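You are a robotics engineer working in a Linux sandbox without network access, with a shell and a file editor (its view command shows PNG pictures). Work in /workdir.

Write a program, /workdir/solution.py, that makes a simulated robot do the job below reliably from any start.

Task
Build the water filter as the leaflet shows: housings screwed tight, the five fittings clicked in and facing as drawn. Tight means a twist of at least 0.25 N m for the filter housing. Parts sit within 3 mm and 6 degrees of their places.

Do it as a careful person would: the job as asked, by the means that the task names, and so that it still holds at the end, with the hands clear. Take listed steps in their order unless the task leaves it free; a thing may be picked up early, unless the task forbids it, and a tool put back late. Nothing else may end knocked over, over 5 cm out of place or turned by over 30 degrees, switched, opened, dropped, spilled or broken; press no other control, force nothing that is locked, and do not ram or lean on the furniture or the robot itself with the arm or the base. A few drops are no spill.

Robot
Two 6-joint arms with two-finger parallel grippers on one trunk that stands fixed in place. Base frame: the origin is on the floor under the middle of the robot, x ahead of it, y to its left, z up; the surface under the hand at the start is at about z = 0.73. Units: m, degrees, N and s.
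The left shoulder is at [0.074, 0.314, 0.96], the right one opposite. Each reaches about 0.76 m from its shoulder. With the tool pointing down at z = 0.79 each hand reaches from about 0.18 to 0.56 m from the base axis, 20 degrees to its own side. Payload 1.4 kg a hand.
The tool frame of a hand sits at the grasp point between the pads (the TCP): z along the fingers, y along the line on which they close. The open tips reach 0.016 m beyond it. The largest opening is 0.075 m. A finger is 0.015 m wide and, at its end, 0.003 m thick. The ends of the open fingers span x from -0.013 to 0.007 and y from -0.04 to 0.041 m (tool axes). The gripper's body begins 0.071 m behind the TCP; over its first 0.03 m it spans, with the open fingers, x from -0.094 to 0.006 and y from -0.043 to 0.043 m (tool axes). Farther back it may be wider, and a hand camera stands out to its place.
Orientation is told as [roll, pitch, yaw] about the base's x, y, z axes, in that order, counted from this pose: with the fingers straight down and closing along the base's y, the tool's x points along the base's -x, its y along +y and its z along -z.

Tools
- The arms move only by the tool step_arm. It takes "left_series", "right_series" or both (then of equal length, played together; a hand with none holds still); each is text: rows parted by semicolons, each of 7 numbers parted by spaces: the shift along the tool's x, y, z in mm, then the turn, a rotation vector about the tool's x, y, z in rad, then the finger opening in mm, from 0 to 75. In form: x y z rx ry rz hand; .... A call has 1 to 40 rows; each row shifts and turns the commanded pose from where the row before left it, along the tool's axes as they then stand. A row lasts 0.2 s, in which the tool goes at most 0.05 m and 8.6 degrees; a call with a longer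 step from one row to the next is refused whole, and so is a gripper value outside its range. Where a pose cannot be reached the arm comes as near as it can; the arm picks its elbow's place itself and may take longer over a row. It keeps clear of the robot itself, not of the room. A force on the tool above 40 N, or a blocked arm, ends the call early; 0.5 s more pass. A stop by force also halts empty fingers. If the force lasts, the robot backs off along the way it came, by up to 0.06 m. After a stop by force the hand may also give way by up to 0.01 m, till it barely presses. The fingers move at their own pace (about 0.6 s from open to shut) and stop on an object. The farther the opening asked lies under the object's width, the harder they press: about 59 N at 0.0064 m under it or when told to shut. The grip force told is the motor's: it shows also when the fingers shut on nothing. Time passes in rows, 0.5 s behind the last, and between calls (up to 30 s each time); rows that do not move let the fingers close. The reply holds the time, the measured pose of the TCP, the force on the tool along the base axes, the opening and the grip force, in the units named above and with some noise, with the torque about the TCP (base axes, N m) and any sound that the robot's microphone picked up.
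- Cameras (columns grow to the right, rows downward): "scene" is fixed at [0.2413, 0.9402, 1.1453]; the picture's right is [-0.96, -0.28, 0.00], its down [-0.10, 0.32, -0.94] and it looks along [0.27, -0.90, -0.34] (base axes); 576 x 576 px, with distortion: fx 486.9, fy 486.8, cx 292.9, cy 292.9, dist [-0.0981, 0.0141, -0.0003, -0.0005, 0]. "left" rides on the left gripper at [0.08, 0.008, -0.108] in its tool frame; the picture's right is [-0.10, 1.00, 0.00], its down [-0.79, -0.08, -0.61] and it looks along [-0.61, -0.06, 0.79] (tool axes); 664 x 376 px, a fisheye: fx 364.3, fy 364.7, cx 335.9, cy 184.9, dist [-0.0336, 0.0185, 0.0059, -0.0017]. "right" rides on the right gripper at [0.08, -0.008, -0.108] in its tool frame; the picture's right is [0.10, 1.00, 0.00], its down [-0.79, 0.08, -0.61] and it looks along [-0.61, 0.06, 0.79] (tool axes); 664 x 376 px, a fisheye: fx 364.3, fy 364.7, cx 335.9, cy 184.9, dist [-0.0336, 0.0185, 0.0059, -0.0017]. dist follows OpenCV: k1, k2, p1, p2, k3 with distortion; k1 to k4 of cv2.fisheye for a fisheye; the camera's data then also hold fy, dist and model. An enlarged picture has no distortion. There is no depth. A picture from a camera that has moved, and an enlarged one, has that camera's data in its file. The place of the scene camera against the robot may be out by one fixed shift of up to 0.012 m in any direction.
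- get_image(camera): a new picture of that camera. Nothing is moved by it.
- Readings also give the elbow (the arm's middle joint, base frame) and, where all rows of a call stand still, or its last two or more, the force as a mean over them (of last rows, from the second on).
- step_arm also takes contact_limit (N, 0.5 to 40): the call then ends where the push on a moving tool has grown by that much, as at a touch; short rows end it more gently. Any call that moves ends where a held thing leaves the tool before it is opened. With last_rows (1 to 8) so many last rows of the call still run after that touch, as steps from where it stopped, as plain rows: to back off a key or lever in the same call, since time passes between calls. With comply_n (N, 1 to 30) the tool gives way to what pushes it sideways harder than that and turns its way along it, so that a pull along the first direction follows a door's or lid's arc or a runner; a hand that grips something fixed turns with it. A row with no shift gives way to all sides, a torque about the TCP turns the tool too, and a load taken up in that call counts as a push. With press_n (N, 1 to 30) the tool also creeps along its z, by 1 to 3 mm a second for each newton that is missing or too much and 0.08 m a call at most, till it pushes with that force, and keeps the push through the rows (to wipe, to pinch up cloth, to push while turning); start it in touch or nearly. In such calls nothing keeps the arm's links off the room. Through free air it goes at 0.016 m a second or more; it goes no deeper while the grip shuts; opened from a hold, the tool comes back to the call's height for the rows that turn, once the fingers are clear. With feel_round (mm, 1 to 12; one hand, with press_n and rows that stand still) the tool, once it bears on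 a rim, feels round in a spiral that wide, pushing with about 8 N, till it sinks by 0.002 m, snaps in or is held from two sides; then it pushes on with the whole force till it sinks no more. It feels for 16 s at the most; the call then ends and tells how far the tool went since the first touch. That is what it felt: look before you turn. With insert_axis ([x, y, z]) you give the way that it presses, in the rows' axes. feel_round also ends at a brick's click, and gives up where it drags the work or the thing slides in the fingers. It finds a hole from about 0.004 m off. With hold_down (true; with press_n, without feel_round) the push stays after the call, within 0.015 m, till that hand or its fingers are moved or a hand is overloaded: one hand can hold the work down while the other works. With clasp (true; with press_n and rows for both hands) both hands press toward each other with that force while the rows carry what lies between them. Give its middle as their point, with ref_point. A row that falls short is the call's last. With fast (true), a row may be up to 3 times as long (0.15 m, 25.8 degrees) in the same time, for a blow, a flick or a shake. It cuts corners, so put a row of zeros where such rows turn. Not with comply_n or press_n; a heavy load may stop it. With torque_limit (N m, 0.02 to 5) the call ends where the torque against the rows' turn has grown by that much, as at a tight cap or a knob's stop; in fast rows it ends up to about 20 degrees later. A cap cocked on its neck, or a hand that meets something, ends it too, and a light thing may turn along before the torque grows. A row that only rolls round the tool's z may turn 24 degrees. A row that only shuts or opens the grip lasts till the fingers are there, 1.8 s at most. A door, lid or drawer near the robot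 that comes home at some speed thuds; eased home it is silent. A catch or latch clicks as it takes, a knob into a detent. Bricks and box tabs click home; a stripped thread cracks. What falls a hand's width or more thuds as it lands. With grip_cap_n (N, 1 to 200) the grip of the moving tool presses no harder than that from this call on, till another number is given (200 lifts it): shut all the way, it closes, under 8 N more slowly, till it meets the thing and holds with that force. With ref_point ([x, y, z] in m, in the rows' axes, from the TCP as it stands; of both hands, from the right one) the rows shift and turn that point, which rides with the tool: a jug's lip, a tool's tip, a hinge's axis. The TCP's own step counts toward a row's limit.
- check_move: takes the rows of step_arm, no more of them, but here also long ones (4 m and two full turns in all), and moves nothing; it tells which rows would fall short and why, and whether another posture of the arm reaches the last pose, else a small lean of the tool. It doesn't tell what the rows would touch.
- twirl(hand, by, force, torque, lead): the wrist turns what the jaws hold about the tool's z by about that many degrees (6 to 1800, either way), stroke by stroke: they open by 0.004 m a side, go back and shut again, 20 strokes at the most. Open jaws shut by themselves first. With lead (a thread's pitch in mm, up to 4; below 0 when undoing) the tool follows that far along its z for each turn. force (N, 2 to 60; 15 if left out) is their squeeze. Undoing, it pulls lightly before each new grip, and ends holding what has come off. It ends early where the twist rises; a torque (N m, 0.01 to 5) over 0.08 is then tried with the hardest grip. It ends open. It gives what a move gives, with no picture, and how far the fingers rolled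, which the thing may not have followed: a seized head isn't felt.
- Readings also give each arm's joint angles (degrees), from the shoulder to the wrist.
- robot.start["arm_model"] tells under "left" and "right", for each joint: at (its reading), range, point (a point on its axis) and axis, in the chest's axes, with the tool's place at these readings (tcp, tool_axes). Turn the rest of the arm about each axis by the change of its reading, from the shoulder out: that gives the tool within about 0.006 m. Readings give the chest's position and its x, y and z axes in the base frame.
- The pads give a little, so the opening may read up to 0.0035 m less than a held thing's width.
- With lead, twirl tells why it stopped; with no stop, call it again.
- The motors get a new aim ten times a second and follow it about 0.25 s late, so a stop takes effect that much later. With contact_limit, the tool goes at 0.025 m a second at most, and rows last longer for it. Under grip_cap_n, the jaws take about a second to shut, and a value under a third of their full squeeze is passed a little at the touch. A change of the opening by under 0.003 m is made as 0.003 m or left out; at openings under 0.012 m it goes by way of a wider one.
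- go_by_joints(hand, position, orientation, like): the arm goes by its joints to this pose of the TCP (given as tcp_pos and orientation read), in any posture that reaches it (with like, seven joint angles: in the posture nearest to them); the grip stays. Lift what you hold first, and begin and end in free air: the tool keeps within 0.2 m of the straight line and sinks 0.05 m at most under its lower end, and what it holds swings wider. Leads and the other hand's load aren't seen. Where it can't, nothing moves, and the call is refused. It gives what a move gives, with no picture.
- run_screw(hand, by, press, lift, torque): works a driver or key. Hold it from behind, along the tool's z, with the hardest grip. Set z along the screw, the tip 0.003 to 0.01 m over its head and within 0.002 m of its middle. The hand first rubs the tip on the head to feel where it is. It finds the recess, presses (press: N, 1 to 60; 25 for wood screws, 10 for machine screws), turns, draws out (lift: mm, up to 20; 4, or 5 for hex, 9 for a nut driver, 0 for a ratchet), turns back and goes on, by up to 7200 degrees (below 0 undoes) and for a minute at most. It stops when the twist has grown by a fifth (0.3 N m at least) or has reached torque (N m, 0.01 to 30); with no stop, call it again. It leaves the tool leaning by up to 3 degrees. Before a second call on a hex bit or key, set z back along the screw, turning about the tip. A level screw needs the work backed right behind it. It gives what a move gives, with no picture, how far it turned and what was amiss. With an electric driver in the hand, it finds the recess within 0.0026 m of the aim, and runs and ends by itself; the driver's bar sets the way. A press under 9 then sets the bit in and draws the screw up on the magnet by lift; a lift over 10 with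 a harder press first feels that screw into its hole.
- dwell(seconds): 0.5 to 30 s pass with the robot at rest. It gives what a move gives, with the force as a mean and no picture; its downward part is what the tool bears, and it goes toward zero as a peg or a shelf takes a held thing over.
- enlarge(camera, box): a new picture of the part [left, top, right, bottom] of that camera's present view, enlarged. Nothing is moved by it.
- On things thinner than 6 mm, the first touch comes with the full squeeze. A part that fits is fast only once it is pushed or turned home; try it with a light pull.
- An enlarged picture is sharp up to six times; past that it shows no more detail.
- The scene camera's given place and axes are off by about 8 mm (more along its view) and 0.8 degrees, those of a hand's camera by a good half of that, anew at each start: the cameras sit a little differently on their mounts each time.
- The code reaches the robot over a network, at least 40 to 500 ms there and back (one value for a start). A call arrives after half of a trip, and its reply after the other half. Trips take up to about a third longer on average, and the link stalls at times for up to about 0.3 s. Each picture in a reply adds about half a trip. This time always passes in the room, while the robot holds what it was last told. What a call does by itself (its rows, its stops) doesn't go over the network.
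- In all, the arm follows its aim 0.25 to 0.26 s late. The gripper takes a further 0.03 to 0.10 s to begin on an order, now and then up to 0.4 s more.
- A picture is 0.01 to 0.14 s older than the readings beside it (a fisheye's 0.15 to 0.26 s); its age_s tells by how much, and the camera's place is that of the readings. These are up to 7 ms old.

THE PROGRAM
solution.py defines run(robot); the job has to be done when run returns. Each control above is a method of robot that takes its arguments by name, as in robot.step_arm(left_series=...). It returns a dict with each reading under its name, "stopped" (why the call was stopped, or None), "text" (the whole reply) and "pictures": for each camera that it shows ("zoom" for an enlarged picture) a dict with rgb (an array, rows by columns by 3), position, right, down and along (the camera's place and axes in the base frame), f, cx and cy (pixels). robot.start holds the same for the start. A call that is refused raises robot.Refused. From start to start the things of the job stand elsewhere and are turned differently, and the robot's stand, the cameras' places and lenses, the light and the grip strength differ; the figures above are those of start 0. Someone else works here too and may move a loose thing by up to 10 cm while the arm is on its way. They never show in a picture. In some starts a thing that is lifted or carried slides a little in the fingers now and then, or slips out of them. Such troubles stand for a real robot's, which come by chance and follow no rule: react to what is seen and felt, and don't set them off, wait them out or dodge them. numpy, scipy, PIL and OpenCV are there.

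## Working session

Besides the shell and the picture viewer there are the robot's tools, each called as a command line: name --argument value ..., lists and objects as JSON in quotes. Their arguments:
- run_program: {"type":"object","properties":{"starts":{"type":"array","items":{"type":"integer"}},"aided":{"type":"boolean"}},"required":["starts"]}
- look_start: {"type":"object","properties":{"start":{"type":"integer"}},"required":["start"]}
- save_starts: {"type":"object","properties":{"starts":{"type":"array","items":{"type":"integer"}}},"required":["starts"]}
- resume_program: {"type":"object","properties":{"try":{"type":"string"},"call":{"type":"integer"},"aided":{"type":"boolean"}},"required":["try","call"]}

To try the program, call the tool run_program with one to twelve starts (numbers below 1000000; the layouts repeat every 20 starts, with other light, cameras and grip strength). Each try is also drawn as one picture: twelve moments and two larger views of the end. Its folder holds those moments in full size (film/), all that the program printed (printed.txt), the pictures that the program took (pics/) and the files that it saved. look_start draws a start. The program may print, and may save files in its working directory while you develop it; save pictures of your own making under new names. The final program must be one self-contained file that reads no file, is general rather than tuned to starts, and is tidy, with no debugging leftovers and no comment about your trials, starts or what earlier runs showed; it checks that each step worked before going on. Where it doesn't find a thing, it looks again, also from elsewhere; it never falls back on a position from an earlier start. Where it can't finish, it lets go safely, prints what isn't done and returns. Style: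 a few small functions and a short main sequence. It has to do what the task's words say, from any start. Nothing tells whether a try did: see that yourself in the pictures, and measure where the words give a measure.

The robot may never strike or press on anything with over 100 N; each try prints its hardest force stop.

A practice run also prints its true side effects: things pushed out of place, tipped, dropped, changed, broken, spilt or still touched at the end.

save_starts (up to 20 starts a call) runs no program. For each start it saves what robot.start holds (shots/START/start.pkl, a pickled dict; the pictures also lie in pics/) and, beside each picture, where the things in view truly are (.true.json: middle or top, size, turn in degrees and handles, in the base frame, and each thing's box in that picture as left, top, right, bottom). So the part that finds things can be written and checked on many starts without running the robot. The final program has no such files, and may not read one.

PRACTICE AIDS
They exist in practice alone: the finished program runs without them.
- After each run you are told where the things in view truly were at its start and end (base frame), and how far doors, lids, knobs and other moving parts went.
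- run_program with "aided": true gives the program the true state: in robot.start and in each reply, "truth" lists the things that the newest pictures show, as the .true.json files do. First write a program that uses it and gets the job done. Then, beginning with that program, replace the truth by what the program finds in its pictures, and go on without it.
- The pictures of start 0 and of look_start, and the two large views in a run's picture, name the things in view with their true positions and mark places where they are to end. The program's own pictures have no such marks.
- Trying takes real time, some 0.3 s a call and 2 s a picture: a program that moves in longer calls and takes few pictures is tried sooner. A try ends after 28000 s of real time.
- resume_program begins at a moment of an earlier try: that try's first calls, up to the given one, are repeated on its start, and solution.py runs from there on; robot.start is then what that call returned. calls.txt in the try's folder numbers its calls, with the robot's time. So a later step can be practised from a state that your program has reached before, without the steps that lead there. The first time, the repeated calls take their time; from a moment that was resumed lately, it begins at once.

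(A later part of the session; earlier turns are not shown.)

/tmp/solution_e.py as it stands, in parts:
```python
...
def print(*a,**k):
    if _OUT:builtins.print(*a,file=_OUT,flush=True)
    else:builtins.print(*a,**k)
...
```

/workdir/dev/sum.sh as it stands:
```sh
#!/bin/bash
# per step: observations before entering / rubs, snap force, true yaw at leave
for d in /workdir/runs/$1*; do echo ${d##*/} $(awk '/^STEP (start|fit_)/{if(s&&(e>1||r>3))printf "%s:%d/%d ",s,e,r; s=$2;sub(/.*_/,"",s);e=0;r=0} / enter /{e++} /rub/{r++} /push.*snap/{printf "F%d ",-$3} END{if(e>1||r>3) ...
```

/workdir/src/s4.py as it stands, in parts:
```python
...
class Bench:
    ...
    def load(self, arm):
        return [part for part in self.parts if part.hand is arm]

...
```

run_program --starts '[63,64,65,66,67,68,69,70,71,72,73,74]' --aided true

```text
start 63: the program ran to its end; ended at 1920 s after 858 calls; force stops 0; side effects: none; picture: runs/053_start63/film.png
truly, at the start (base frame, m): sealing ring middle [0.395, 0.267, 0.755], turned -90.0 degrees; sediment cartridge middle [0.595, 0.345, 0.796], turned -90.0 degrees; centring cap middle [0.495, 0.265, 0.752], turned -90.0 degrees; sealing ring middle [0.395, 0.345, 0.755], turned -90.0 degrees; carbon cartridge middle [0.595, 0.425, 0.796], turned -90.0 degrees; centring cap middle [0.495, 0.345, 0.752], turned -90.0 degrees; sealing ring middle [0.395, 0.423, 0.755], turned -90.0 degrees; resin cartridge middle [0.595, 0.265, 0.796], turned -90.0 degrees; centring cap middle [0.495, 0.425, 0.752], turned -90.0 degrees; top brace middle [0.38, 0.055, 0.751], turned -90.0 degrees; filter housing middle [0.595, -0.155, 0.811], turned -90.0 degrees; filter housing middle [0.595, -0.24, 0.811],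 turned -90.0 degrees; filter housing middle [0.595, -0.325, 0.811], turned -90.0 degrees; inlet elbow middle [0.385, -0.32, 0.77], turned -90.0 degrees; pressure gauge middle [0.385, -0.265, 0.766], turned -90.0 degrees; drain stopper middle [0.385, -0.14, 0.763], turned -90.0 degrees
truly, at the end (base frame, m): sealing ring middle [0.568, 0.14, 0.777], turned -124.0 degrees; sealing ring middle [0.567, 0.055, 0.777], turned -122.0 degrees; sealing ring middle [0.567, -0.03, 0.777], turned -144.0 degrees; top brace middle [0.566, 0.054, 0.904], turned -90.0 degrees; filter housing middle [0.567, 0.055, 0.846], turned -10.0 degrees; filter housing middle [0.566, -0.03, 0.846], turned -88.0 degrees; filter housing middle [0.567, 0.14, 0.846], turned -39.0 degrees; inlet elbow middle [0.488, 0.187, 0.784], turned -91.0 degrees; pressure gauge middle [0.487, 0.115, 0.78], turned -90.0 degrees; drain stopper middle [0.487, 0.055, 0.777], turned -91.0 degrees; valve knob middle [0.486, -0.005, 0.78], turned -89.0 degrees; swan-neck spout middle [0.486, -0.096, 0.84], turned -90.0 degrees

start 64: the program ran to its end; ended at 2255 s after 912 calls; force stops 0; side effects: none; picture: runs/053_start64/film.png
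truly, at the start (base frame, m): sealing ring middle [0.395, 0.267, 0.755], turned -90.0 degrees; sediment cartridge middle [0.595, 0.345, 0.796], turned -90.0 degrees; centring cap middle [0.495, 0.265, 0.752], turned -90.0 degrees; sealing ring middle [0.395, 0.345, 0.755], turned -90.0 degrees; carbon cartridge middle [0.595, 0.425, 0.796], turned -90.0 degrees; centring cap middle [0.495, 0.345, 0.752], turned -90.0 degrees; sealing ring middle [0.395, 0.423, 0.755], turned -90.0 degrees; resin cartridge middle [0.595, 0.265, 0.796], turned -90.0 degrees; centring cap middle [0.495, 0.425, 0.752], turned -90.0 degrees; top brace middle [0.38, 0.055, 0.751], turned -90.0 degrees; filter housing middle [0.595, -0.155, 0.811], turned -90.0 degrees; filter housing middle [0.595, -0.24, 0.811], turned -90.0 degrees; filter housing middle [0.595, -0.325, 0.811], turned -90.0 degrees; inlet elbow middle [0.385, -0.32, 0.77], turned -90.0 degrees; pressure gauge middle [0.385, -0.265, 0.766], turned -90.0 degrees; drain stopper middle [0.385, -0.14, 0.763], turned -90.0 degrees
truly, at the end (base frame, m): sealing ring middle [0.567, 0.14, 0.777], turned -123.0 degrees; sealing ring middle [0.567, 0.055, 0.777], turned -123.0 degrees; sealing ring middle [0.566, -0.03, 0.777], turned -122.0 degrees; top brace middle [0.567, 0.054, 0.904], turned -90.0 degrees; filter housing middle [0.567, 0.055, 0.846], turned -85.0 degrees; filter housing middle [0.566, -0.03, 0.846], turned -100.0 degrees; filter housing middle [0.567, 0.14, 0.846], turned -39.0 degrees; inlet elbow middle [0.487, 0.187, 0.784], turned -91.0 degrees; pressure gauge middle [0.487, 0.115, 0.78], turned -90.0 degrees; drain stopper middle [0.487, 0.055, 0.777], turned -91.0 degrees; valve knob middle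 [0.486, -0.005, 0.78], turned -90.0 degrees; swan-neck spout middle [0.486, -0.096, 0.84], turned -90.0 degrees

start 65: the program ran to its end; ended at 2099 s after 929 calls; force stops 0; side effects: none; picture: runs/053_start65/film.png
truly, at the start (base frame, m): sealing ring middle [0.395, 0.267, 0.755], turned -90.0 degrees; sediment cartridge middle [0.595, 0.345, 0.796], turned -90.0 degrees; centring cap middle [0.495, 0.265, 0.752], turned -90.0 degrees; sealing ring middle [0.395, 0.345, 0.755], turned -90.0 degrees; carbon cartridge middle [0.595, 0.425, 0.796], turned -90.0 degrees; centring cap middle [0.495, 0.345, 0.752], turned -90.0 degrees; sealing ring middle [0.395, 0.423, 0.755], turned -90.0 degrees; resin cartridge middle [0.595, 0.265, 0.796], turned -90.0 degrees; centring cap middle [0.495, 0.425, 0.752], turned -90.0 degrees; top brace middle [0.38, 0.055, 0.751], turned -90.0 degrees; filter housing middle [0.595, -0.155, 0.811], turned -90.0 degrees; filter housing middle [0.595, -0.24, 0.811], turned -90.0 degrees; filter housing middle [0.595, -0.325, 0.811], turned -90.0 degrees; inlet elbow middle [0.385, -0.32, 0.77], turned -90.0 degrees; pressure gauge middle [0.385, -0.265, 0.766], turned -90.0 degrees; drain stopper middle [0.385, -0.14, 0.763], turned -90.0 degrees
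truly, at the end (base frame, m): sealing ring middle [0.568, 0.141, 0.777], turned -122.0 degrees; sealing ring middle [0.567, 0.056, 0.777], turned -122.0 degrees; sealing ring middle [0.567, -0.029, 0.777], turned -144.0 degrees; top brace middle [0.567, 0.056, 0.904], turned -90.0 degrees; filter housing middle [0.567, 0.055, 0.846], turned -8.0 degrees; filter housing middle [0.567, -0.03, 0.846], turned -100.0 degrees; filter housing middle [0.567, 0.14, 0.846], turned -38.0 degrees; inlet elbow middle [0.488, 0.187, 0.784], turned -91.0 degrees; pressure gauge middle [0.487, 0.116, 0.78], turned -90.0 degrees; drain stopper middle [0.487, 0.056, 0.777], turned -91.0 degrees; valve knob middle [0.487, -0.004, 0.78], turned -90.0 degrees; swan-neck spout middle [0.485, -0.096, 0.84], turned -93.0 degrees

start 66: the program ran to its end; ended at 1972 s after 878 calls; force stops 0; side effects: none; picture: runs/053_start66/film.png
truly, at the start (base frame, m): sealing ring middle [0.395, 0.267, 0.755], turned -90.0 degrees; sediment cartridge middle [0.595, 0.345, 0.796], turned -90.0 degrees; centring cap middle [0.495, 0.265, 0.752], turned -90.0 degrees; sealing ring middle [0.395, 0.345, 0.755], turned -90.0 degrees; carbon cartridge middle [0.595, 0.425, 0.796], turned -90.0 degrees; centring cap middle [0.495, 0.345, 0.752], turned -90.0 degrees; sealing ring middle [0.395, 0.423, 0.755], turned -90.0 degrees; resin cartridge middle [0.595, 0.265, 0.796], turned -90.0 degrees; centring cap middle [0.495, 0.425, 0.752], turned -90.0 degrees; top brace middle [0.38, 0.055, 0.751], turned -90.0 degrees; filter housing middle [0.595, -0.155, 0.811], turned -90.0 degrees; filter housing middle [0.595, -0.24, 0.811], turned -90.0 degrees; filter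 housing middle [0.595, -0.325, 0.811], turned -90.0 degrees; inlet elbow middle [0.385, -0.32, 0.77], turned -90.0 degrees; pressure gauge middle [0.385, -0.265, 0.766], turned -90.0 degrees; drain stopper middle [0.385, -0.14, 0.763], turned -90.0 degrees
truly, at the end (base frame, m): sealing ring middle [0.568, 0.14, 0.777], turned -125.0 degrees; sealing ring middle [0.568, 0.055, 0.777], turned -123.0 degrees; sealing ring middle [0.568, -0.029, 0.777], turned -140.0 degrees; top brace middle [0.567, 0.054, 0.904], turned -90.0 degrees; filter housing middle [0.567, 0.055, 0.846], turned -9.0 degrees; filter housing middle [0.567, -0.03, 0.846], turned -99.0 degrees; filter housing middle [0.568, 0.14, 0.846], turned -39.0 degrees; inlet elbow middle [0.488, 0.187, 0.784], turned -91.0 degrees; pressure gauge middle [0.488, 0.115, 0.78], turned -90.0 degrees; drain stopper middle [0.487, 0.055, 0.777], turned -91.0 degrees; valve knob middle [0.487, -0.005, 0.78], turned -90.0 degrees; swan-neck spout middle [0.487, -0.096, 0.84], turned -91.0 degrees

start 67: the program ran to its end; ended at 2087 s after 925 calls; force stops 0; side effects: none; picture: runs/053_start67/film.png
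truly, at the start (base frame, m): sealing ring middle [0.395, 0.267, 0.755], turned -90.0 degrees; sediment cartridge middle [0.595, 0.345, 0.796], turned -90.0 degrees; centring cap middle [0.495, 0.265, 0.752], turned -90.0 degrees; sealing ring middle [0.395, 0.345, 0.755], turned -90.0 degrees; carbon cartridge middle [0.595, 0.425, 0.796], turned -90.0 degrees; centring cap middle [0.495, 0.345, 0.752], turned -90.0 degrees; sealing ring middle [0.395, 0.423, 0.755], turned -90.0 degrees; resin cartridge middle [0.595, 0.265, 0.796], turned -90.0 degrees; centring cap middle [0.495, 0.425, 0.752], turned -90.0 degrees; top brace middle [0.38, 0.055, 0.751], turned -90.0 degrees; filter housing middle [0.595, -0.155, 0.811], turned -90.0 degrees; filter housing middle [0.595, -0.24, 0.811], turned -90.0 degrees; filter housing middle [0.595, -0.325, 0.811], turned -90.0 degrees; inlet elbow middle [0.385, -0.32, 0.77], turned -90.0 degrees; pressure gauge middle [0.385, -0.265, 0.766], turned -90.0 degrees; drain stopper middle [0.385, -0.14, 0.763], turned -90.0 degrees
truly, at the end (base frame, m): sealing ring middle [0.568, 0.14, 0.777], turned -122.0 degrees; sealing ring middle [0.568, 0.055, 0.777], turned -121.0 degrees; sealing ring middle [0.567, -0.029, 0.777], turned -143.0 degrees; top brace middle [0.567, 0.054, 0.904], turned -90.0 degrees; filter housing middle [0.567, 0.055, 0.846], turned -10.0 degrees; filter housing middle [0.567, -0.03, 0.846], turned -99.0 degrees; filter housing middle [0.568, 0.14, 0.846], turned -39.0 degrees; inlet elbow middle [0.488, 0.187, 0.784], turned -92.0 degrees; pressure gauge middle [0.488, 0.116, 0.78], turned -90.0 degrees; drain stopper middle [0.487, 0.056, 0.777], turned -90.0 degrees; valve knob middle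 [0.487, -0.004, 0.78], turned -90.0 degrees; swan-neck spout middle [0.489, -0.096, 0.84], turned -86.0 degrees

start 68: the program ran to its end; ended at 2218 s after 881 calls; force stops 0; side effects: none; picture: runs/053_start68/film.png
truly, at the start (base frame, m): sealing ring middle [0.395, 0.267, 0.755], turned -90.0 degrees; sediment cartridge middle [0.595, 0.345, 0.796], turned -90.0 degrees; centring cap middle [0.495, 0.265, 0.752], turned -90.0 degrees; sealing ring middle [0.395, 0.345, 0.755], turned -90.0 degrees; carbon cartridge middle [0.595, 0.425, 0.796], turned -90.0 degrees; centring cap middle [0.495, 0.345, 0.752], turned -90.0 degrees; sealing ring middle [0.395, 0.423, 0.755], turned -90.0 degrees; resin cartridge middle [0.595, 0.265, 0.796], turned -90.0 degrees; centring cap middle [0.495, 0.425, 0.752], turned -90.0 degrees; top brace middle [0.38, 0.055, 0.751], turned -90.0 degrees; filter housing middle [0.595, -0.155, 0.811], turned -90.0 degrees; filter housing middle [0.595, -0.24, 0.811], turned -90.0 degrees; filter housing middle [0.595, -0.325, 0.811], turned -90.0 degrees; inlet elbow middle [0.385, -0.32, 0.77], turned -90.0 degrees; pressure gauge middle [0.385, -0.265, 0.766], turned -90.0 degrees; drain stopper middle [0.385, -0.14, 0.763], turned -90.0 degrees
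truly, at the end (base frame, m): sealing ring middle [0.568, 0.141, 0.777], turned -123.0 degrees; sealing ring middle [0.568, 0.056, 0.777], turned -123.0 degrees; sealing ring middle [0.568, -0.029, 0.777], turned -153.0 degrees; top brace middle [0.567, 0.056, 0.904], turned -90.0 degrees; filter housing middle [0.567, 0.055, 0.846], turned -9.0 degrees; filter housing middle [0.567, -0.03, 0.846], turned -98.0 degrees; filter housing middle [0.567, 0.14, 0.846], turned -39.0 degrees; inlet elbow middle [0.488, 0.187, 0.784], turned -91.0 degrees; pressure gauge middle [0.487, 0.116, 0.78], turned -90.0 degrees; drain stopper middle [0.487, 0.056, 0.777], turned -91.0 degrees; valve knob middle [0.487, -0.004, 0.78], turned -90.0 degrees; swan-neck spout middle [0.487, -0.096, 0.84], turned -90.0 degrees

start 69: the program ran to its end; ended at 1885 s after 777 calls; force stops 0; side effects: none; picture: runs/053_start69/film.png
truly, at the start (base frame, m): sealing ring middle [0.395, 0.267, 0.755], turned -90.0 degrees; sediment cartridge middle [0.595, 0.345, 0.796], turned -90.0 degrees; centring cap middle [0.495, 0.265, 0.752], turned -90.0 degrees; sealing ring middle [0.395, 0.345, 0.755], turned -90.0 degrees; carbon cartridge middle [0.595, 0.425, 0.796], turned -90.0 degrees; centring cap middle [0.495, 0.345, 0.752], turned -90.0 degrees; sealing ring middle [0.395, 0.423, 0.755], turned -90.0 degrees; resin cartridge middle [0.595, 0.265, 0.796], turned -90.0 degrees; centring cap middle [0.495, 0.425, 0.752], turned -90.0 degrees; top brace middle [0.38, 0.055, 0.751], turned -90.0 degrees; filter housing middle [0.595, -0.155, 0.811], turned -90.0 degrees; filter housing middle [0.595, -0.24, 0.811], turned -90.0 degrees; filter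 housing middle [0.595, -0.325, 0.811], turned -90.0 degrees; inlet elbow middle [0.385, -0.32, 0.77], turned -90.0 degrees; pressure gauge middle [0.385, -0.265, 0.766], turned -90.0 degrees; drain stopper middle [0.385, -0.14, 0.763], turned -90.0 degrees
truly, at the end (base frame, m): sealing ring middle [0.568, 0.141, 0.777], turned -115.0 degrees; sealing ring middle [0.568, 0.056, 0.777], turned -122.0 degrees; sealing ring middle [0.568, -0.03, 0.777], turned -133.0 degrees; top brace middle [0.316, 0.076, 0.736], turned -91.0 degrees; filter housing middle [0.568, 0.055, 0.846], turned -28.0 degrees; filter housing middle [0.568, -0.03, 0.846], turned -84.0 degrees; filter housing middle [0.568, 0.14, 0.846], turned -39.0 degrees; inlet elbow middle [0.386, -0.32, 0.77], turned -90.0 degrees; pressure gauge middle [0.386, -0.265, 0.766], turned -90.0 degrees; drain stopper middle [0.386, -0.14, 0.763], turned -90.0 degrees; valve knob middle [0.386, -0.2, 0.766], turned -90.0 degrees; swan-neck spout middle [0.478, -0.206, 0.825], turned -94.0 degrees

start 70: the program ran to its end; ended at 2018 s after 897 calls; force stops 0; side effects: none; picture: runs/053_start70/film.png
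truly, at the start (base frame, m): sealing ring middle [0.395, 0.267, 0.755], turned -90.0 degrees; sediment cartridge middle [0.595, 0.345, 0.796], turned -90.0 degrees; centring cap middle [0.495, 0.265, 0.752], turned -90.0 degrees; sealing ring middle [0.395, 0.345, 0.755], turned -90.0 degrees; carbon cartridge middle [0.595, 0.425, 0.796], turned -90.0 degrees; centring cap middle [0.495, 0.345, 0.752], turned -90.0 degrees; sealing ring middle [0.395, 0.423, 0.755], turned -90.0 degrees; resin cartridge middle [0.595, 0.265, 0.796], turned -90.0 degrees; centring cap middle [0.495, 0.425, 0.752], turned -90.0 degrees; top brace middle [0.38, 0.055, 0.751], turned -90.0 degrees; filter housing middle [0.595, -0.155, 0.811], turned -90.0 degrees; filter housing middle [0.595, -0.24, 0.811], turned -90.0 degrees; filter housing middle [0.595, -0.325, 0.811], turned -90.0 degrees; inlet elbow middle [0.385, -0.32, 0.77], turned -90.0 degrees; pressure gauge middle [0.385, -0.265, 0.766], turned -90.0 degrees; drain stopper middle [0.385, -0.14, 0.763], turned -90.0 degrees
truly, at the end (base frame, m): sealing ring middle [0.568, 0.14, 0.777], turned -124.0 degrees; sealing ring middle [0.567, 0.056, 0.777], turned -124.0 degrees; sealing ring middle [0.567, -0.029, 0.777], turned -143.0 degrees; top brace middle [0.567, 0.054, 0.904], turned -90.0 degrees; filter housing middle [0.567, 0.055, 0.846], turned -9.0 degrees; filter housing middle [0.567, -0.03, 0.846], turned -98.0 degrees; filter housing middle [0.568, 0.14, 0.846], turned -40.0 degrees; inlet elbow middle [0.488, 0.187, 0.784], turned -90.0 degrees; pressure gauge middle [0.487, 0.116, 0.78], turned -90.0 degrees; drain stopper middle [0.487, 0.056, 0.777], turned -91.0 degrees; valve knob middle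 [0.487, -0.004, 0.78], turned -90.0 degrees; swan-neck spout middle [0.486, -0.096, 0.84], turned -91.0 degrees

start 71: the program ran to its end; ended at 2285 s after 962 calls; force stops 0; side effects: none; picture: runs/053_start71/film.png
truly, at the start (base frame, m): sealing ring middle [0.395, 0.267, 0.755], turned -90.0 degrees; sediment cartridge middle [0.595, 0.345, 0.796], turned -90.0 degrees; centring cap middle [0.495, 0.265, 0.752], turned -90.0 degrees; sealing ring middle [0.395, 0.345, 0.755], turned -90.0 degrees; carbon cartridge middle [0.595, 0.425, 0.796], turned -90.0 degrees; centring cap middle [0.495, 0.345, 0.752], turned -90.0 degrees; sealing ring middle [0.395, 0.423, 0.755], turned -90.0 degrees; resin cartridge middle [0.595, 0.265, 0.796], turned -90.0 degrees; centring cap middle [0.495, 0.425, 0.752], turned -90.0 degrees; top brace middle [0.38, 0.055, 0.751], turned -90.0 degrees; filter housing middle [0.595, -0.155, 0.811], turned -90.0 degrees; filter housing middle [0.595, -0.24, 0.811], turned -90.0 degrees; filter housing middle [0.595, -0.325, 0.811], turned -90.0 degrees; inlet elbow middle [0.385, -0.32, 0.77], turned -90.0 degrees; pressure gauge middle [0.385, -0.265, 0.766], turned -90.0 degrees; drain stopper middle [0.385, -0.14, 0.763], turned -90.0 degrees
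truly, at the end (base frame, m): sealing ring middle [0.567, 0.141, 0.777], turned -122.0 degrees; sealing ring middle [0.566, 0.056, 0.777], turned -124.0 degrees; sealing ring middle [0.565, -0.029, 0.777], turned -146.0 degrees; top brace middle [0.566, 0.056, 0.904], turned -91.0 degrees; filter housing middle [0.566, 0.056, 0.846], turned -21.0 degrees; filter housing middle [0.565, -0.029, 0.846], turned -89.0 degrees; filter housing middle [0.567, 0.141, 0.846], turned -40.0 degrees; inlet elbow middle [0.487, 0.188, 0.784], turned -91.0 degrees; pressure gauge middle [0.487, 0.117, 0.78], turned -91.0 degrees; drain stopper middle [0.486, 0.057, 0.777], turned -92.0 degrees; valve knob middle [0.485, -0.003, 0.78], turned -90.0 degrees; swan-neck spout middle [0.485, -0.095, 0.84], turned -88.0 degrees

start 72: the program ran to its end; ended at 2253 s after 993 calls; force stops 0; side effects: none; picture: runs/053_start72/film.png
truly, at the start (base frame, m): sealing ring middle [0.395, 0.267, 0.755], turned -90.0 degrees; sediment cartridge middle [0.595, 0.345, 0.796], turned -90.0 degrees; centring cap middle [0.495, 0.265, 0.752], turned -90.0 degrees; sealing ring middle [0.395, 0.345, 0.755], turned -90.0 degrees; carbon cartridge middle [0.595, 0.425, 0.796], turned -90.0 degrees; centring cap middle [0.495, 0.345, 0.752], turned -90.0 degrees; sealing ring middle [0.395, 0.423, 0.755], turned -90.0 degrees; resin cartridge middle [0.595, 0.265, 0.796], turned -90.0 degrees; centring cap middle [0.495, 0.425, 0.752], turned -90.0 degrees; top brace middle [0.38, 0.055, 0.751], turned -90.0 degrees; filter housing middle [0.595, -0.155, 0.811], turned -90.0 degrees; filter housing middle [0.595, -0.24, 0.811], turned -90.0 degrees; filter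 housing middle [0.595, -0.325, 0.811], turned -90.0 degrees; inlet elbow middle [0.385, -0.32, 0.77], turned -90.0 degrees; pressure gauge middle [0.385, -0.265, 0.766], turned -90.0 degrees; drain stopper middle [0.385, -0.14, 0.763], turned -90.0 degrees
truly, at the end (base frame, m): sealing ring middle [0.568, 0.14, 0.777], turned -123.0 degrees; sealing ring middle [0.567, 0.055, 0.777], turned -121.0 degrees; sealing ring middle [0.567, -0.03, 0.777], turned -143.0 degrees; top brace middle [0.567, 0.056, 0.904], turned -90.0 degrees; filter housing middle [0.567, 0.055, 0.846], turned -14.0 degrees; filter housing middle [0.566, -0.03, 0.846], turned -98.0 degrees; filter housing middle [0.567, 0.14, 0.846], turned -39.0 degrees; inlet elbow middle [0.488, 0.187, 0.784], turned -91.0 degrees; pressure gauge middle [0.487, 0.115, 0.78], turned -91.0 degrees; drain stopper middle [0.487, 0.055, 0.777], turned -89.0 degrees; valve knob middle [0.487, -0.005, 0.78], turned -90.0 degrees; swan-neck spout middle [0.485, -0.096, 0.84], turned -92.0 degrees

start 73: the program ran to its end; ended at 2162 s after 907 calls; force stops 0; side effects: none; picture: runs/053_start73/film.png
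truly, at the start (base frame, m): sealing ring middle [0.395, 0.267, 0.755], turned -90.0 degrees; sediment cartridge middle [0.595, 0.345, 0.796], turned -90.0 degrees; centring cap middle [0.495, 0.265, 0.752], turned -90.0 degrees; sealing ring middle [0.395, 0.345, 0.755], turned -90.0 degrees; carbon cartridge middle [0.595, 0.425, 0.796], turned -90.0 degrees; centring cap middle [0.495, 0.345, 0.752], turned -90.0 degrees; sealing ring middle [0.395, 0.423, 0.755], turned -90.0 degrees; resin cartridge middle [0.595, 0.265, 0.796], turned -90.0 degrees; centring cap middle [0.495, 0.425, 0.752], turned -90.0 degrees; top brace middle [0.38, 0.055, 0.751], turned -90.0 degrees; filter housing middle [0.595, -0.155, 0.811], turned -90.0 degrees; filter housing middle [0.595, -0.24, 0.811], turned -90.0 degrees; filter housing middle [0.595, -0.325, 0.811], turned -90.0 degrees; inlet elbow middle [0.385, -0.32, 0.77], turned -90.0 degrees; pressure gauge middle [0.385, -0.265, 0.766], turned -90.0 degrees; drain stopper middle [0.385, -0.14, 0.763], turned -90.0 degrees
truly, at the end (base frame, m): sealing ring middle [0.568, 0.141, 0.777], turned -124.0 degrees; sealing ring middle [0.567, 0.055, 0.777], turned -121.0 degrees; sealing ring middle [0.568, -0.029, 0.777], turned -145.0 degrees; top brace middle [0.567, 0.056, 0.904], turned -90.0 degrees; filter housing middle [0.567, 0.055, 0.846], turned -17.0 degrees; filter housing middle [0.567, -0.03, 0.846], turned -88.0 degrees; filter housing middle [0.568, 0.14, 0.846], turned -39.0 degrees; inlet elbow middle [0.488, 0.187, 0.784], turned -90.0 degrees; pressure gauge middle [0.488, 0.116, 0.78], turned -90.0 degrees; drain stopper middle [0.487, 0.056, 0.777], turned -91.0 degrees; valve knob middle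 [0.487, -0.004, 0.78], turned -90.0 degrees; swan-neck spout middle [0.488, -0.096, 0.84], turned -87.0 degrees

start 74: the program ran to its end; ended at 2223 s after 911 calls; force stops 0; side effects: none; picture: runs/053_start74/film.png
truly, at the start (base frame, m): sealing ring middle [0.395, 0.267, 0.755], turned -90.0 degrees; sediment cartridge middle [0.595, 0.345, 0.796], turned -90.0 degrees; centring cap middle [0.495, 0.265, 0.752], turned -90.0 degrees; sealing ring middle [0.395, 0.345, 0.755], turned -90.0 degrees; carbon cartridge middle [0.595, 0.425, 0.796], turned -90.0 degrees; centring cap middle [0.495, 0.345, 0.752], turned -90.0 degrees; sealing ring middle [0.395, 0.423, 0.755], turned -90.0 degrees; resin cartridge middle [0.595, 0.265, 0.796], turned -90.0 degrees; centring cap middle [0.495, 0.425, 0.752], turned -90.0 degrees; top brace middle [0.38, 0.055, 0.751], turned -90.0 degrees; filter housing middle [0.595, -0.155, 0.811], turned -90.0 degrees; filter housing middle [0.595, -0.24, 0.811], turned -90.0 degrees; filter housing middle [0.595, -0.325, 0.811], turned -90.0 degrees; inlet elbow middle [0.385, -0.32, 0.77], turned -90.0 degrees; pressure gauge middle [0.385, -0.265, 0.766], turned -90.0 degrees; drain stopper middle [0.385, -0.14, 0.763], turned -90.0 degrees
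truly, at the end (base frame, m): sealing ring middle [0.568, 0.14, 0.777], turned -125.0 degrees; sealing ring middle [0.567, 0.055, 0.777], turned -123.0 degrees; sealing ring middle [0.567, -0.031, 0.777], turned -141.0 degrees; top brace middle [0.567, 0.054, 0.904], turned -90.0 degrees; filter housing middle [0.567, 0.055, 0.846], turned -15.0 degrees; filter housing middle [0.567, -0.03, 0.846], turned -99.0 degrees; filter housing middle [0.567, 0.14, 0.846], turned -54.0 degrees; inlet elbow middle [0.488, 0.187, 0.784], turned -91.0 degrees; pressure gauge middle [0.487, 0.115, 0.78], turned -91.0 degrees; drain stopper middle [0.487, 0.055, 0.777], turned -91.0 degrees; valve knob middle [0.487, -0.005, 0.78], turned -90.0 degrees; swan-neck spout middle [0.486, -0.097, 0.84], turned -91.0 degrees
```

```bash
cd /workdir; dev/sum.sh 053 150; echo; grep -A40 'STEP search_brace' runs/053_start69/out.txt | cut -c1-200 | head -90
```

```text
053_start63 cap3:2/3 F24 F24 F24 F24 F24 END t1920 cpu288
053_start64 F32 F24 F28 F28 F32 END t2255 cpu281
  # 721 stopped in row 12 (right hand): the arm was blocked (hand on something {'heard': 'snap', 'stopped in row 12 (right hand)': 'the arm was blocke
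053_start65 housing2:2/3 F24 F32 F24 F24 tap:4/10 F24 END t2099 cpu301
053_start66 F28 F24 F24 F28 END t1972 cpu282
  # 691 stopped in row 12 (right hand): the arm was blocked (hand on something {'stopped in row 12 (right hand)': 'the arm was blocked (hand on someth
053_start67 F24 F24 F24 elbow:2/4 F24 F24 F24 END t2087 cpu301
053_start68 F24 F32 F28 F24 F28 END t2218 cpu343
053_start69 brace:2/3 END t1885 cpu284
Trying again: the brace does not go down.
Trying again: the brace is not where it was.
Trying again: the brace is out of reach.
Given up: the brace is out of reach. Not fitted: brace, drain, valve, gauge, elbow, tap.
053_start70 F24 F24 gauge:2/4 F24 F24 F28 END t2018 cpu266
053_start71 F28 F28 F24 F24 tap:2/4 F28 END t2285 cpu259
053_start72 cap2:2/3 F24 valve:3/6 F32 F24 elbow:2/5 F24 F28 END t2253 cpu296
Trying again: the housing 3 has slid in the fingers.
  # 665 stopped in row 6 (left hand): the held thing left the tool; the comman {'stopped in row 6 (left hand)': 'the held thing left the tool; the com
Trying again: the left arm was held up (stopped in row 6 (left hand): the held thing left the tool; the commanded pose is now the measured one).
Trying again: the brace is not in the fingers.
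053_start73 F28 F32 F24 F24 tap:2/5 F28 END t2162 cpu276
053_start74 F28 F28 F28 F24 F28 END t2223 cpu274
Trying again: the cap 1 is not where it was.

STEP search_brace call 612 t1441 cpu144
 615 look_round b0.94 [0.5 0.7 0.3] w75.0
 617 look_round b0.92 [0.1 -0.3 0.7] w75.0
 619 look_round b0.88 [0.0 -0.6 0.5] w75.0
 621 look_round b0.92 [-0.2 -0.6 0.2] w75.0
 623 look_round b0.93 [0.6 -0.1 0.6] w75.0
 625 look_round b0.99 [0.4 -0.8 0.4] w66.0
 627 look_round b0.97 [-0.6 0.7 0.2] w66.0
 629 look_round b0.99 [0.0 -0.7 0.3] w66.0
 631 look_round b0.94 [-0.2 0.9 0.4] w66.0
 633 look_round b0.94 [0.4 0.0 0.6] w66.0
  found brace 0.95 [379.6 54.8 0.1]
  found drain 0.82 [385.0 -140.3 -0.0]
  found valve 0.89 [384.8 -200.5 -0.6]
  found gauge 0.76 [385.0 -265.9 0.0]
  found tap 0.75 [479.3 -174.8 -1.3]
  found elbow 0.89 [385.5 -331.5 0.5]
STEP fit_brace_brace call 634 t1509 cpu228
HOLD brace left z 17 lean 45 head -90 spin 0 mark -31.8
 637 seize b0.91 [-0.3 0.7 -0.5] brace 0.93 d[-0.2 -0.7 -0.0] at[-153.1 -0.9 -30.0 -0.0 0.0 -0.1] T-152,0,-24/-90.0/0 w47.9
 644 take b0.96 [1.0 0.9 0.1] brace 0.86 d[-0.4 -0.8 -0.3] at[-148.9 -0.5 7.8 0.6 0.2 -0.7] T-148,0,13/-90.0/1 w27.0
  # 646  {'right hand out of reach, approached as far as the arm can': 'row 22 (row 22: the arm would meet the other arm; short by 0.01 m and 1.0 degrees)'}
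  # 650  {'right hand out of reach, approached as far as the arm can': 'row 22 (row 22: the arm would meet the other arm; short by 0.012 m and 1.0 degrees)'}
  # 654  {'right hand out of reach, approached as far as the arm can': 'row 22 (row 22: the arm would meet the other arm; short by 0.011 m and 1.0 degrees)'}
  # 658  {'right hand out of reach, approached as far as the arm can': 'row 22 (row 22: the arm would meet the other arm; short by 0.011 m and 1.0 degrees)'}
  eye [-231.7 -64.7 202.4]
  eye [-231.7 -64.7 202.4]
  eye [-231.7 -64.7 202.4]
  eye [-231.7 -64.7 202.4]
  eye [-231.7 -64.7 202.4]
 664 bring b0.95 [-2.0 2.2 -1.2] [-0.1 0.6 0.3] brace 0.44 d[0.0 0.1 -0.8] at[30.8 1.0 153.2 1.2 -8.4 -0.1] T30,1,150/-89.0/11 0.84 0.82 0.63 w27.0
 667 enter b0.98 [2.2 1.6 0.6] [-0.2 -0.1 0.1] brace 0.47 d[-0.6 0.5 0.6] at[36.2 -2.2 150.1 -1.1 -10.0 0.4] T36,-3,149/-89.0/11 0.88 0.85 0.63 w27.0
    rub 669 [-0.5 0.9 2.1 -0.1 -0.3 0.0]
    rub 670 [-0.6 0.7 0.9 -0.3 -0.5 0.0]
 676 enter b0.95 [0.5 1.0 -0.6] [-0.0 0.0 0.1] brace 0.51 d[-0.5 1.4 -0.8] at[34.5 1.8 148.5 -1.1 -11.8 0.6] T32,1,148/-89.0/11 0.81 0.81 0.74 w27.0
    rub 687 [4.3 0.1 -2.9 -0.2 -0.8 0.1]
    ~ 691 sink -90 [5.8 -0.2 8.2] M 0.09 w27.0
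    push 695 -4 [7.7 -0.4 5.4 -1.6 -4.8 0.0]
    push 699 -8 [10.9 -1.0 6.8 -1.1 -5.4 0.0]
Trying again: the brace does not go down.
 705 put_back b0.38 [0.7 -1.2 0.5] brace 0.78 d[1.7 -1.0 1.8] at[-216.5 14.3 -32.2 5.0 16.4 -0.4] T-248,27,-34/-93.0/23 w26.9
```

View /workdir/runs/053_start69/film.png

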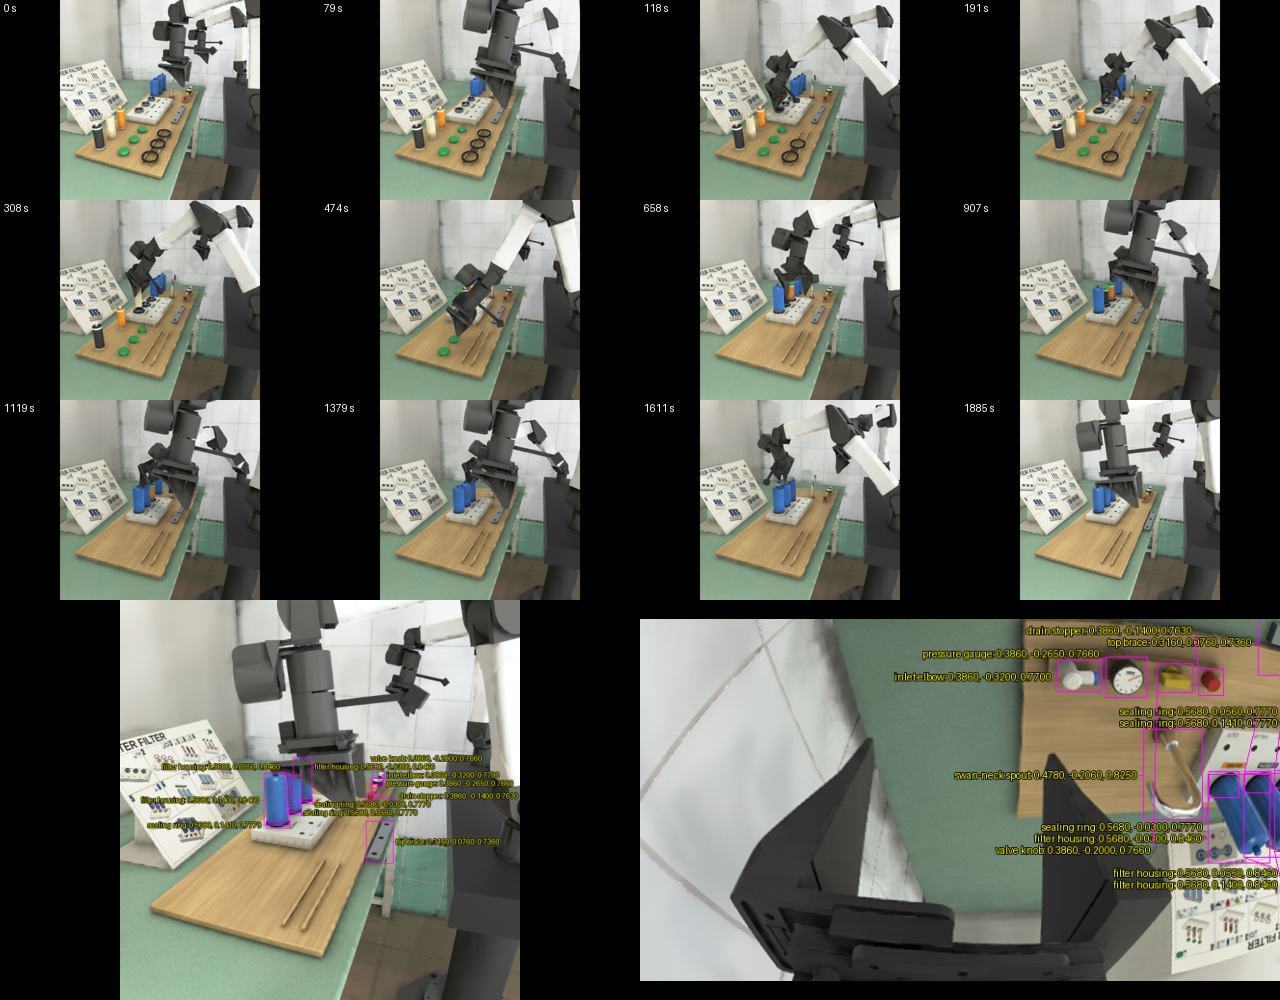

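```bash
cd /workdir && grep -A32 'Trying again: the brace does not go' runs/053_start69/out.txt | cut -c1-200; python3 - <<'E'
import pickle,numpy as np
L=pickle.load(open('/workdir/runs/053_start69/log.pkl','rb'))
for e in L:
    if (699<=e['n']<=712 or 638<=e['n']<=646) and e['call']!='get_image':print(e['n'],np.round(np.array(e['r']['left_tcp_pos'])*1000,1),e['r']['left_orientation'],e['r']['left_joint angles'],e['r']['left_ft_force'],len(e['args'].get('left_series','').split(';')))
E
ls runs/053_start69 | grep -E 'v06[4-9]|v070'; echo; grep -A42 'STEP fit_brace' runs/053_start72/out.txt | cut -c1-200
```

```text
Trying again: the brace does not go down.
 705 put_back b0.38 [0.7 -1.2 0.5] brace 0.78 d[1.7 -1.0 1.8] at[-216.5 14.3 -32.2 5.0 16.4 -0.4] T-248,27,-34/-93.0/23 w26.9
    ~ 716 sink -90 [-50.7 17.3 6.7] M -0.42 w26.9
 722 leave b0.98 [-0.8 -0.5 0.2] brace 0.10 d[0.3 0.1 -0.2] at[-151.2 -0.8 -30.2 0.1 0.0 0.7] T-216,21,-39/-91.0/0 w41.8
HOLD brace left z 17 lean 45 head -90 spin 0 mark -32.1
 734 seize b0.92 [-0.8 0.1 -0.4] brace 0.23 d[-1.2 -1.1 0.8] at[-152.4 -1.9 -29.4 -0.1 0.0 -0.4] T-216,21,-39/-91.0/0 w47.9
Trying again: the brace is not where it was.
 745 look_round b0.95 [0.4 0.6 0.2] w61.9
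 747 look_round b0.91 [-0.0 -0.5 0.5] w61.9
 749 look_round b0.95 [0.2 -0.1 0.5] w61.9
 751 look_round b0.92 [-0.4 -1.2 0.3] w61.9
 753 look_round b0.92 [0.2 0.1 0.4] w61.9
 755 look_round b0.98 [-0.2 -0.2 0.6] w75.0
 757 look_round b0.93 [-0.4 -0.1 0.1] w75.0
 759 look_round b0.98 [-0.1 -0.1 0.2] w75.0
 761 look_round b0.93 [-0.3 0.1 0.4] w75.0
 763 look_round b0.94 [-0.1 0.6 0.2] w75.0
  found brace 0.47 NO
  found brace 0.51 NO
  found brace 0.67 [391.6 344.9 0.3]
Trying again: the brace is out of reach.
Given up: the brace is out of reach. Not fitted: brace, drain, valve, gauge, elbow, tap.
  # 774  {'left hand out of reach, approached as far as the arm can': 'row 3 (row 3: joint 4 at its end (1 is at the shoulder); short by 0.007 m and 0.0 degrees)'}
END t1885 cpu284
638 [381.7 101.5 753.9] [-6.8, -42.0, -84.5] [19.7, 36.4, 0.0, 117.8, 12.5, 49.4, -62.5] [0.8, -0.1, -0.8] 12
639 [381.3 101.3 753.6] [-6.7, -42.2, -84.4] [19.6, 36.3, 0.0, 118.2, 11.8, 49.2, -62.2] [3.0, 0.6, -1.5] 9
640 [381.3 101.3 753.6] [-6.8, -42.3, -84.2] [19.6, 36.3, 0.0, 118.2, 11.8, 49.2, -62.1] [1.7, 0.0, -0.4] 7
641 [381.2 101.3 753.6] [-6.8, -42.3, -84.2] [19.6, 36.3, 0.0, 118.2, 11.8, 49.2, -62.1] [1.1, 0.6, 0.1] 3
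642 [383.1 101.1 772.2] [-6.7, -42.1, -84.2] [19.6, 33.4, 0.0, 117.2, 15.6, 49.4, -62.1] [-1.5, 0.9, -0.4] 9
643 [384.  101.4 791.4] [-6.6, -41.7, -84.2] [19.7, 30.5, 0.0, 116.1, 19.7, 49.8, -61.9] [-1.9, 1.1, -1.2] 7
645 [565.8  99.3 936.4] [5.9, -42.5, -92.1] [13.8, 54.7, 0.0, 38.5, 68.9, 50.4, -69.5] [10.6, -2.3, 3.0] 18
646 [563.6  99.8 933.3] [5.0, -42.5, -91.5] [13.8, 54.7, 0.0, 39.2, 68.8, 50.3, -69.5] [4.8, -1.1, 0.2] 1
699 [578.1  98.2 914. ] [3.8, -43.0, -91.5] [13.3, 65.4, 0.0, 22.9, 75.9, 49.3, -70.8] [2.1, -0.3, 0.9] 4
700 [577.1  99.2 913.4] [3.8, -42.9, -91.4] [13.3, 63.8, 0.0, 26.2, 74.3, 49.3, -70.8] [-6.3, 0.5, -1.3] 4
701 [575.2  99.5 912.8] [3.3, -42.9, -91.1] [13.3, 63.3, 0.0, 27.3, 74.2, 49.3, -70.8] [-4.3, -0.3, -1.0] 4
702 [574.1 100.  912.7] [3.2, -42.8, -91.0] [13.3, 62.8, 0.0, 28.4, 73.7, 49.3, -70.9] [-2.6, -0.4, -0.4] 4
703 [565.4 103.6 926.8] [1.3, -42.0, -89.8] [13.2, 64.3, 0.0, 21.6, 80.6, 49.8, -71.2] [6.5, -0.3, 0.6] 9
704 [321.7 118.6 761.4] [-26.8, -32.6, -71.7] [20.1, 36.6, 0.0, 115.4, 32.2, 48.9, -61.1] [-15.5, 3.5, 2.3] 18
706 [329.2 113.9 762.8] [-26.0, -34.9, -71.5] [19.8, 36.6, 0.0, 115.3, 30.2, 47.5, -60.8] [-6.5, 3.5, 10.3] 20
707 [329.4 114.3 762.5] [-26.5, -35.0, -71.1] [19.5, 36.8, 0.0, 115.1, 30.5, 47.2, -61.0] [-5.2, 4.9, 12.6] 16
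708 [329.4 114.2 762.3] [-26.1, -35.2, -71.3] [19.6, 36.6, 0.0, 115.5, 29.9, 47.2, -60.9] [-5.2, 5.4, 11.5] 16
709 [329.4 114.3 762.3] [-26.0, -35.2, -71.4] [19.6, 36.5, 0.0, 115.6, 29.8, 47.3, -60.9] [-6.7, 4.9, 11.9] 16
710 [329.4 114.9 762.5] [-25.5, -35.1, -71.8] [19.7, 36.3, 0.0, 115.8, 29.5, 47.6, -61.0] [-5.6, 4.0, 10.0] 16
711 [329.2 116.6 762.5] [-25.3, -34.9, -72.1] [19.5, 36.1, 0.0, 115.9, 29.8, 47.9, -61.3] [-8.0, 5.2, 11.2] 16
712 [329.3 117.8 762.3] [-25.0, -34.9, -72.3] [19.4, 36.0, 0.0, 116.1, 29.7, 48.1, -61.6] [-5.8, 4.3, 12.2] 16
v0644_brace_take_l.jpg
v0664_brace_bring_l.jpg
v0664_brace_bring_r.jpg
v0667_brace_enter_l.jpg
v0667_brace_enter_r.jpg
v0676_brace_enter_l.jpg
v0676_brace_enter_r.jpg
v0705_brace_put_back_l.jpg

STEP fit_brace_brace call 657 t1536 cpu242
HOLD brace left z 17 lean 45 head -90 spin 0 mark -22.7
 660 seize b0.97 [1.1 0.6 -0.4] brace 1.00 d[0.1 -0.4 0.2] at[-152.5 -1.0 -29.8 -0.1 -0.1 0.1] T-152,0,-24/-90.0/0 w47.9
  # 665 stopped in row 6 (left hand): the held thing left the tool; the comman {'stopped in row 6 (left hand)': 'the held thing left the tool; the commanded pose is now the measured one'}
Trying again: the left arm was held up (stopped in row 6 (left hand): the held thing left the tool; the commanded pose is now the measured one).
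HOLD brace left z 17 lean 45 head -90 spin 0 mark -22.8
 676 seize b0.98 [0.2 1.5 -0.5] brace 0.48 d[1.7 0.8 -0.4] at[-150.4 -0.1 -12.1 -0.5 -0.2 0.3] T-156,0,-24/-90.0/0 w47.9
Trying again: the brace is not in the fingers.
 688 look_round b0.93 [0.4 -0.1 -0.2] w13.9
 690 look_round b0.97 [-0.1 0.3 0.1] w13.9
 692 look_round b0.99 [-0.4 -0.1 0.1] w13.9
 694 look_round b0.96 [-0.4 -0.1 -0.1] w13.9
 696 look_round b0.93 [-0.2 1.0 0.4] w13.9
 698 look_round b1.00 [0.3 -1.2 -0.3] w74.5
 700 look_round b0.96 [0.2 0.3 0.6] w74.5
 702 look_round b0.96 [0.2 0.9 0.4] w74.5
 704 look_round b0.91 [0.4 0.6 0.4] w74.5
 706 look_round b0.94 [0.7 -0.3 0.8] w74.5
  found brace 0.93 [377.1 53.8 0.2]
HOLD brace left z 17 lean 45 head -90 spin 0 mark -22.9
 709 seize b0.96 [-0.4 0.1 -0.2] brace 1.00 d[0.2 -0.3 -0.0] at[-155.1 -1.5 -29.9 -0.0 -0.1 0.2] T-156,0,-24/-90.0/0 w47.9
 715 take b0.99 [1.1 1.2 -0.1] brace 0.95 d[-0.9 0.3 0.5] at[-159.3 -0.5 7.0 0.4 0.9 0.6] T-160,1,13/-90.0/1 w27.2
  eye [-244.3 -19.6 206.1]
 719 bring b0.99 [1.8 1.7 -0.8] [-1.0 0.3 -0.9] brace 0.90 d[-0.1 -0.1 0.1] at[33.4 -0.1 151.8 0.7 -8.9 0.1] T32,0,157/-90.0/9 0.57 0.82 0.82 w27.2
 722 enter b0.98 [-0.6 -1.6 -0.8] [0.0 0.1 0.1] brace 0.89 d[-0.1 -0.1 0.1] at[33.1 0.9 139.8 0.3 -8.4 -0.0] T32,1,145/-90.0/8 0.74 0.84 0.88 w27.2
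    rub 724 [-0.6 -0.6 -7.1 0.7 0.3 -0.2]
    ~ 726 sink -90 [-0.4 -0.4 3.1] M 0.0 w27.2
 731 leave b1.00 [1.3 1.6 -1.1] brace 0.95 d[0.2 0.3 -0.4] at[34.7 0.3 123.0 0.1 -0.6 0.3] T34,1,129/-90.0/0 w42.2
STEP start_fitting_drain call 732 t1706 cpu264
HOLD drain left z 19 lean 45 head -50 spin 0 mark -6.8
 735 seize b1.00 [0.2 -0.7 0.4] drain 0.85 d[0.8 -0.2 0.0] at[-146.1 -195.9 -14.2 -0.2 0.1 -0.0] T-148,-195,-12/-90.0/0 w42.2
 741 take b0.99 [0.2 -0.2 0.4] drain 0.63 d[-0.6 -0.1 0.9] at[-144.3 -198.5 29.6 -1.4 -0.4 -0.0] T-146,-196,32/-90.0/1 w20.7
  eye [-140.7 -141.1 67.0]
 745 bring b0.97 [0.9 1.5 0.6] [-0.2 -0.9 -0.9] drain 0.80 d[0.5 0.0 -0.8] at[-47.7 3.0 35.7 -0.2 -0.4 0.0] T-48,3,38/-90.0/1 w20.7
 748 enter b0.97 [-0.8 -0.8 -0.7] [-0.0 -0.1 -0.1] drain 0.71 d[0.4 0.2 -0.3] at[-46.8 0.5 19.7 0.6 0.5 -0.2] T-46,1,22/-90.0/2 w20.7
    rub 750 [-0.6 0.4 -1.0 0.1 -0.4 0.0]
    push 752 -4 [0.3 -1.5 1.8 -0.2 -0.2 -0.2]
    push 755 -4 [0.0 0.3 0.1 0.1 -0.1 0.1]
STEP fit_fitting_drain call 756 t1758 cpu269
    push 758 -10 [-0.3 -0.5 -0.8 0.1 -0.1 -0.1]
  # 759  {'heard': 'snap'}
    push 760 -24 [-0.6 -1.7 -2.3 -0.1 0.2 -0.2] snap
 764 leave b1.00 [-0.0 -0.1 0.1] drain 0.87 d[0.2 0.1 -0.1] at[-45.3 0.1 -0.1 -0.3 -0.2 0.0] T-46,0,2/-89.0/0 w35.7
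```

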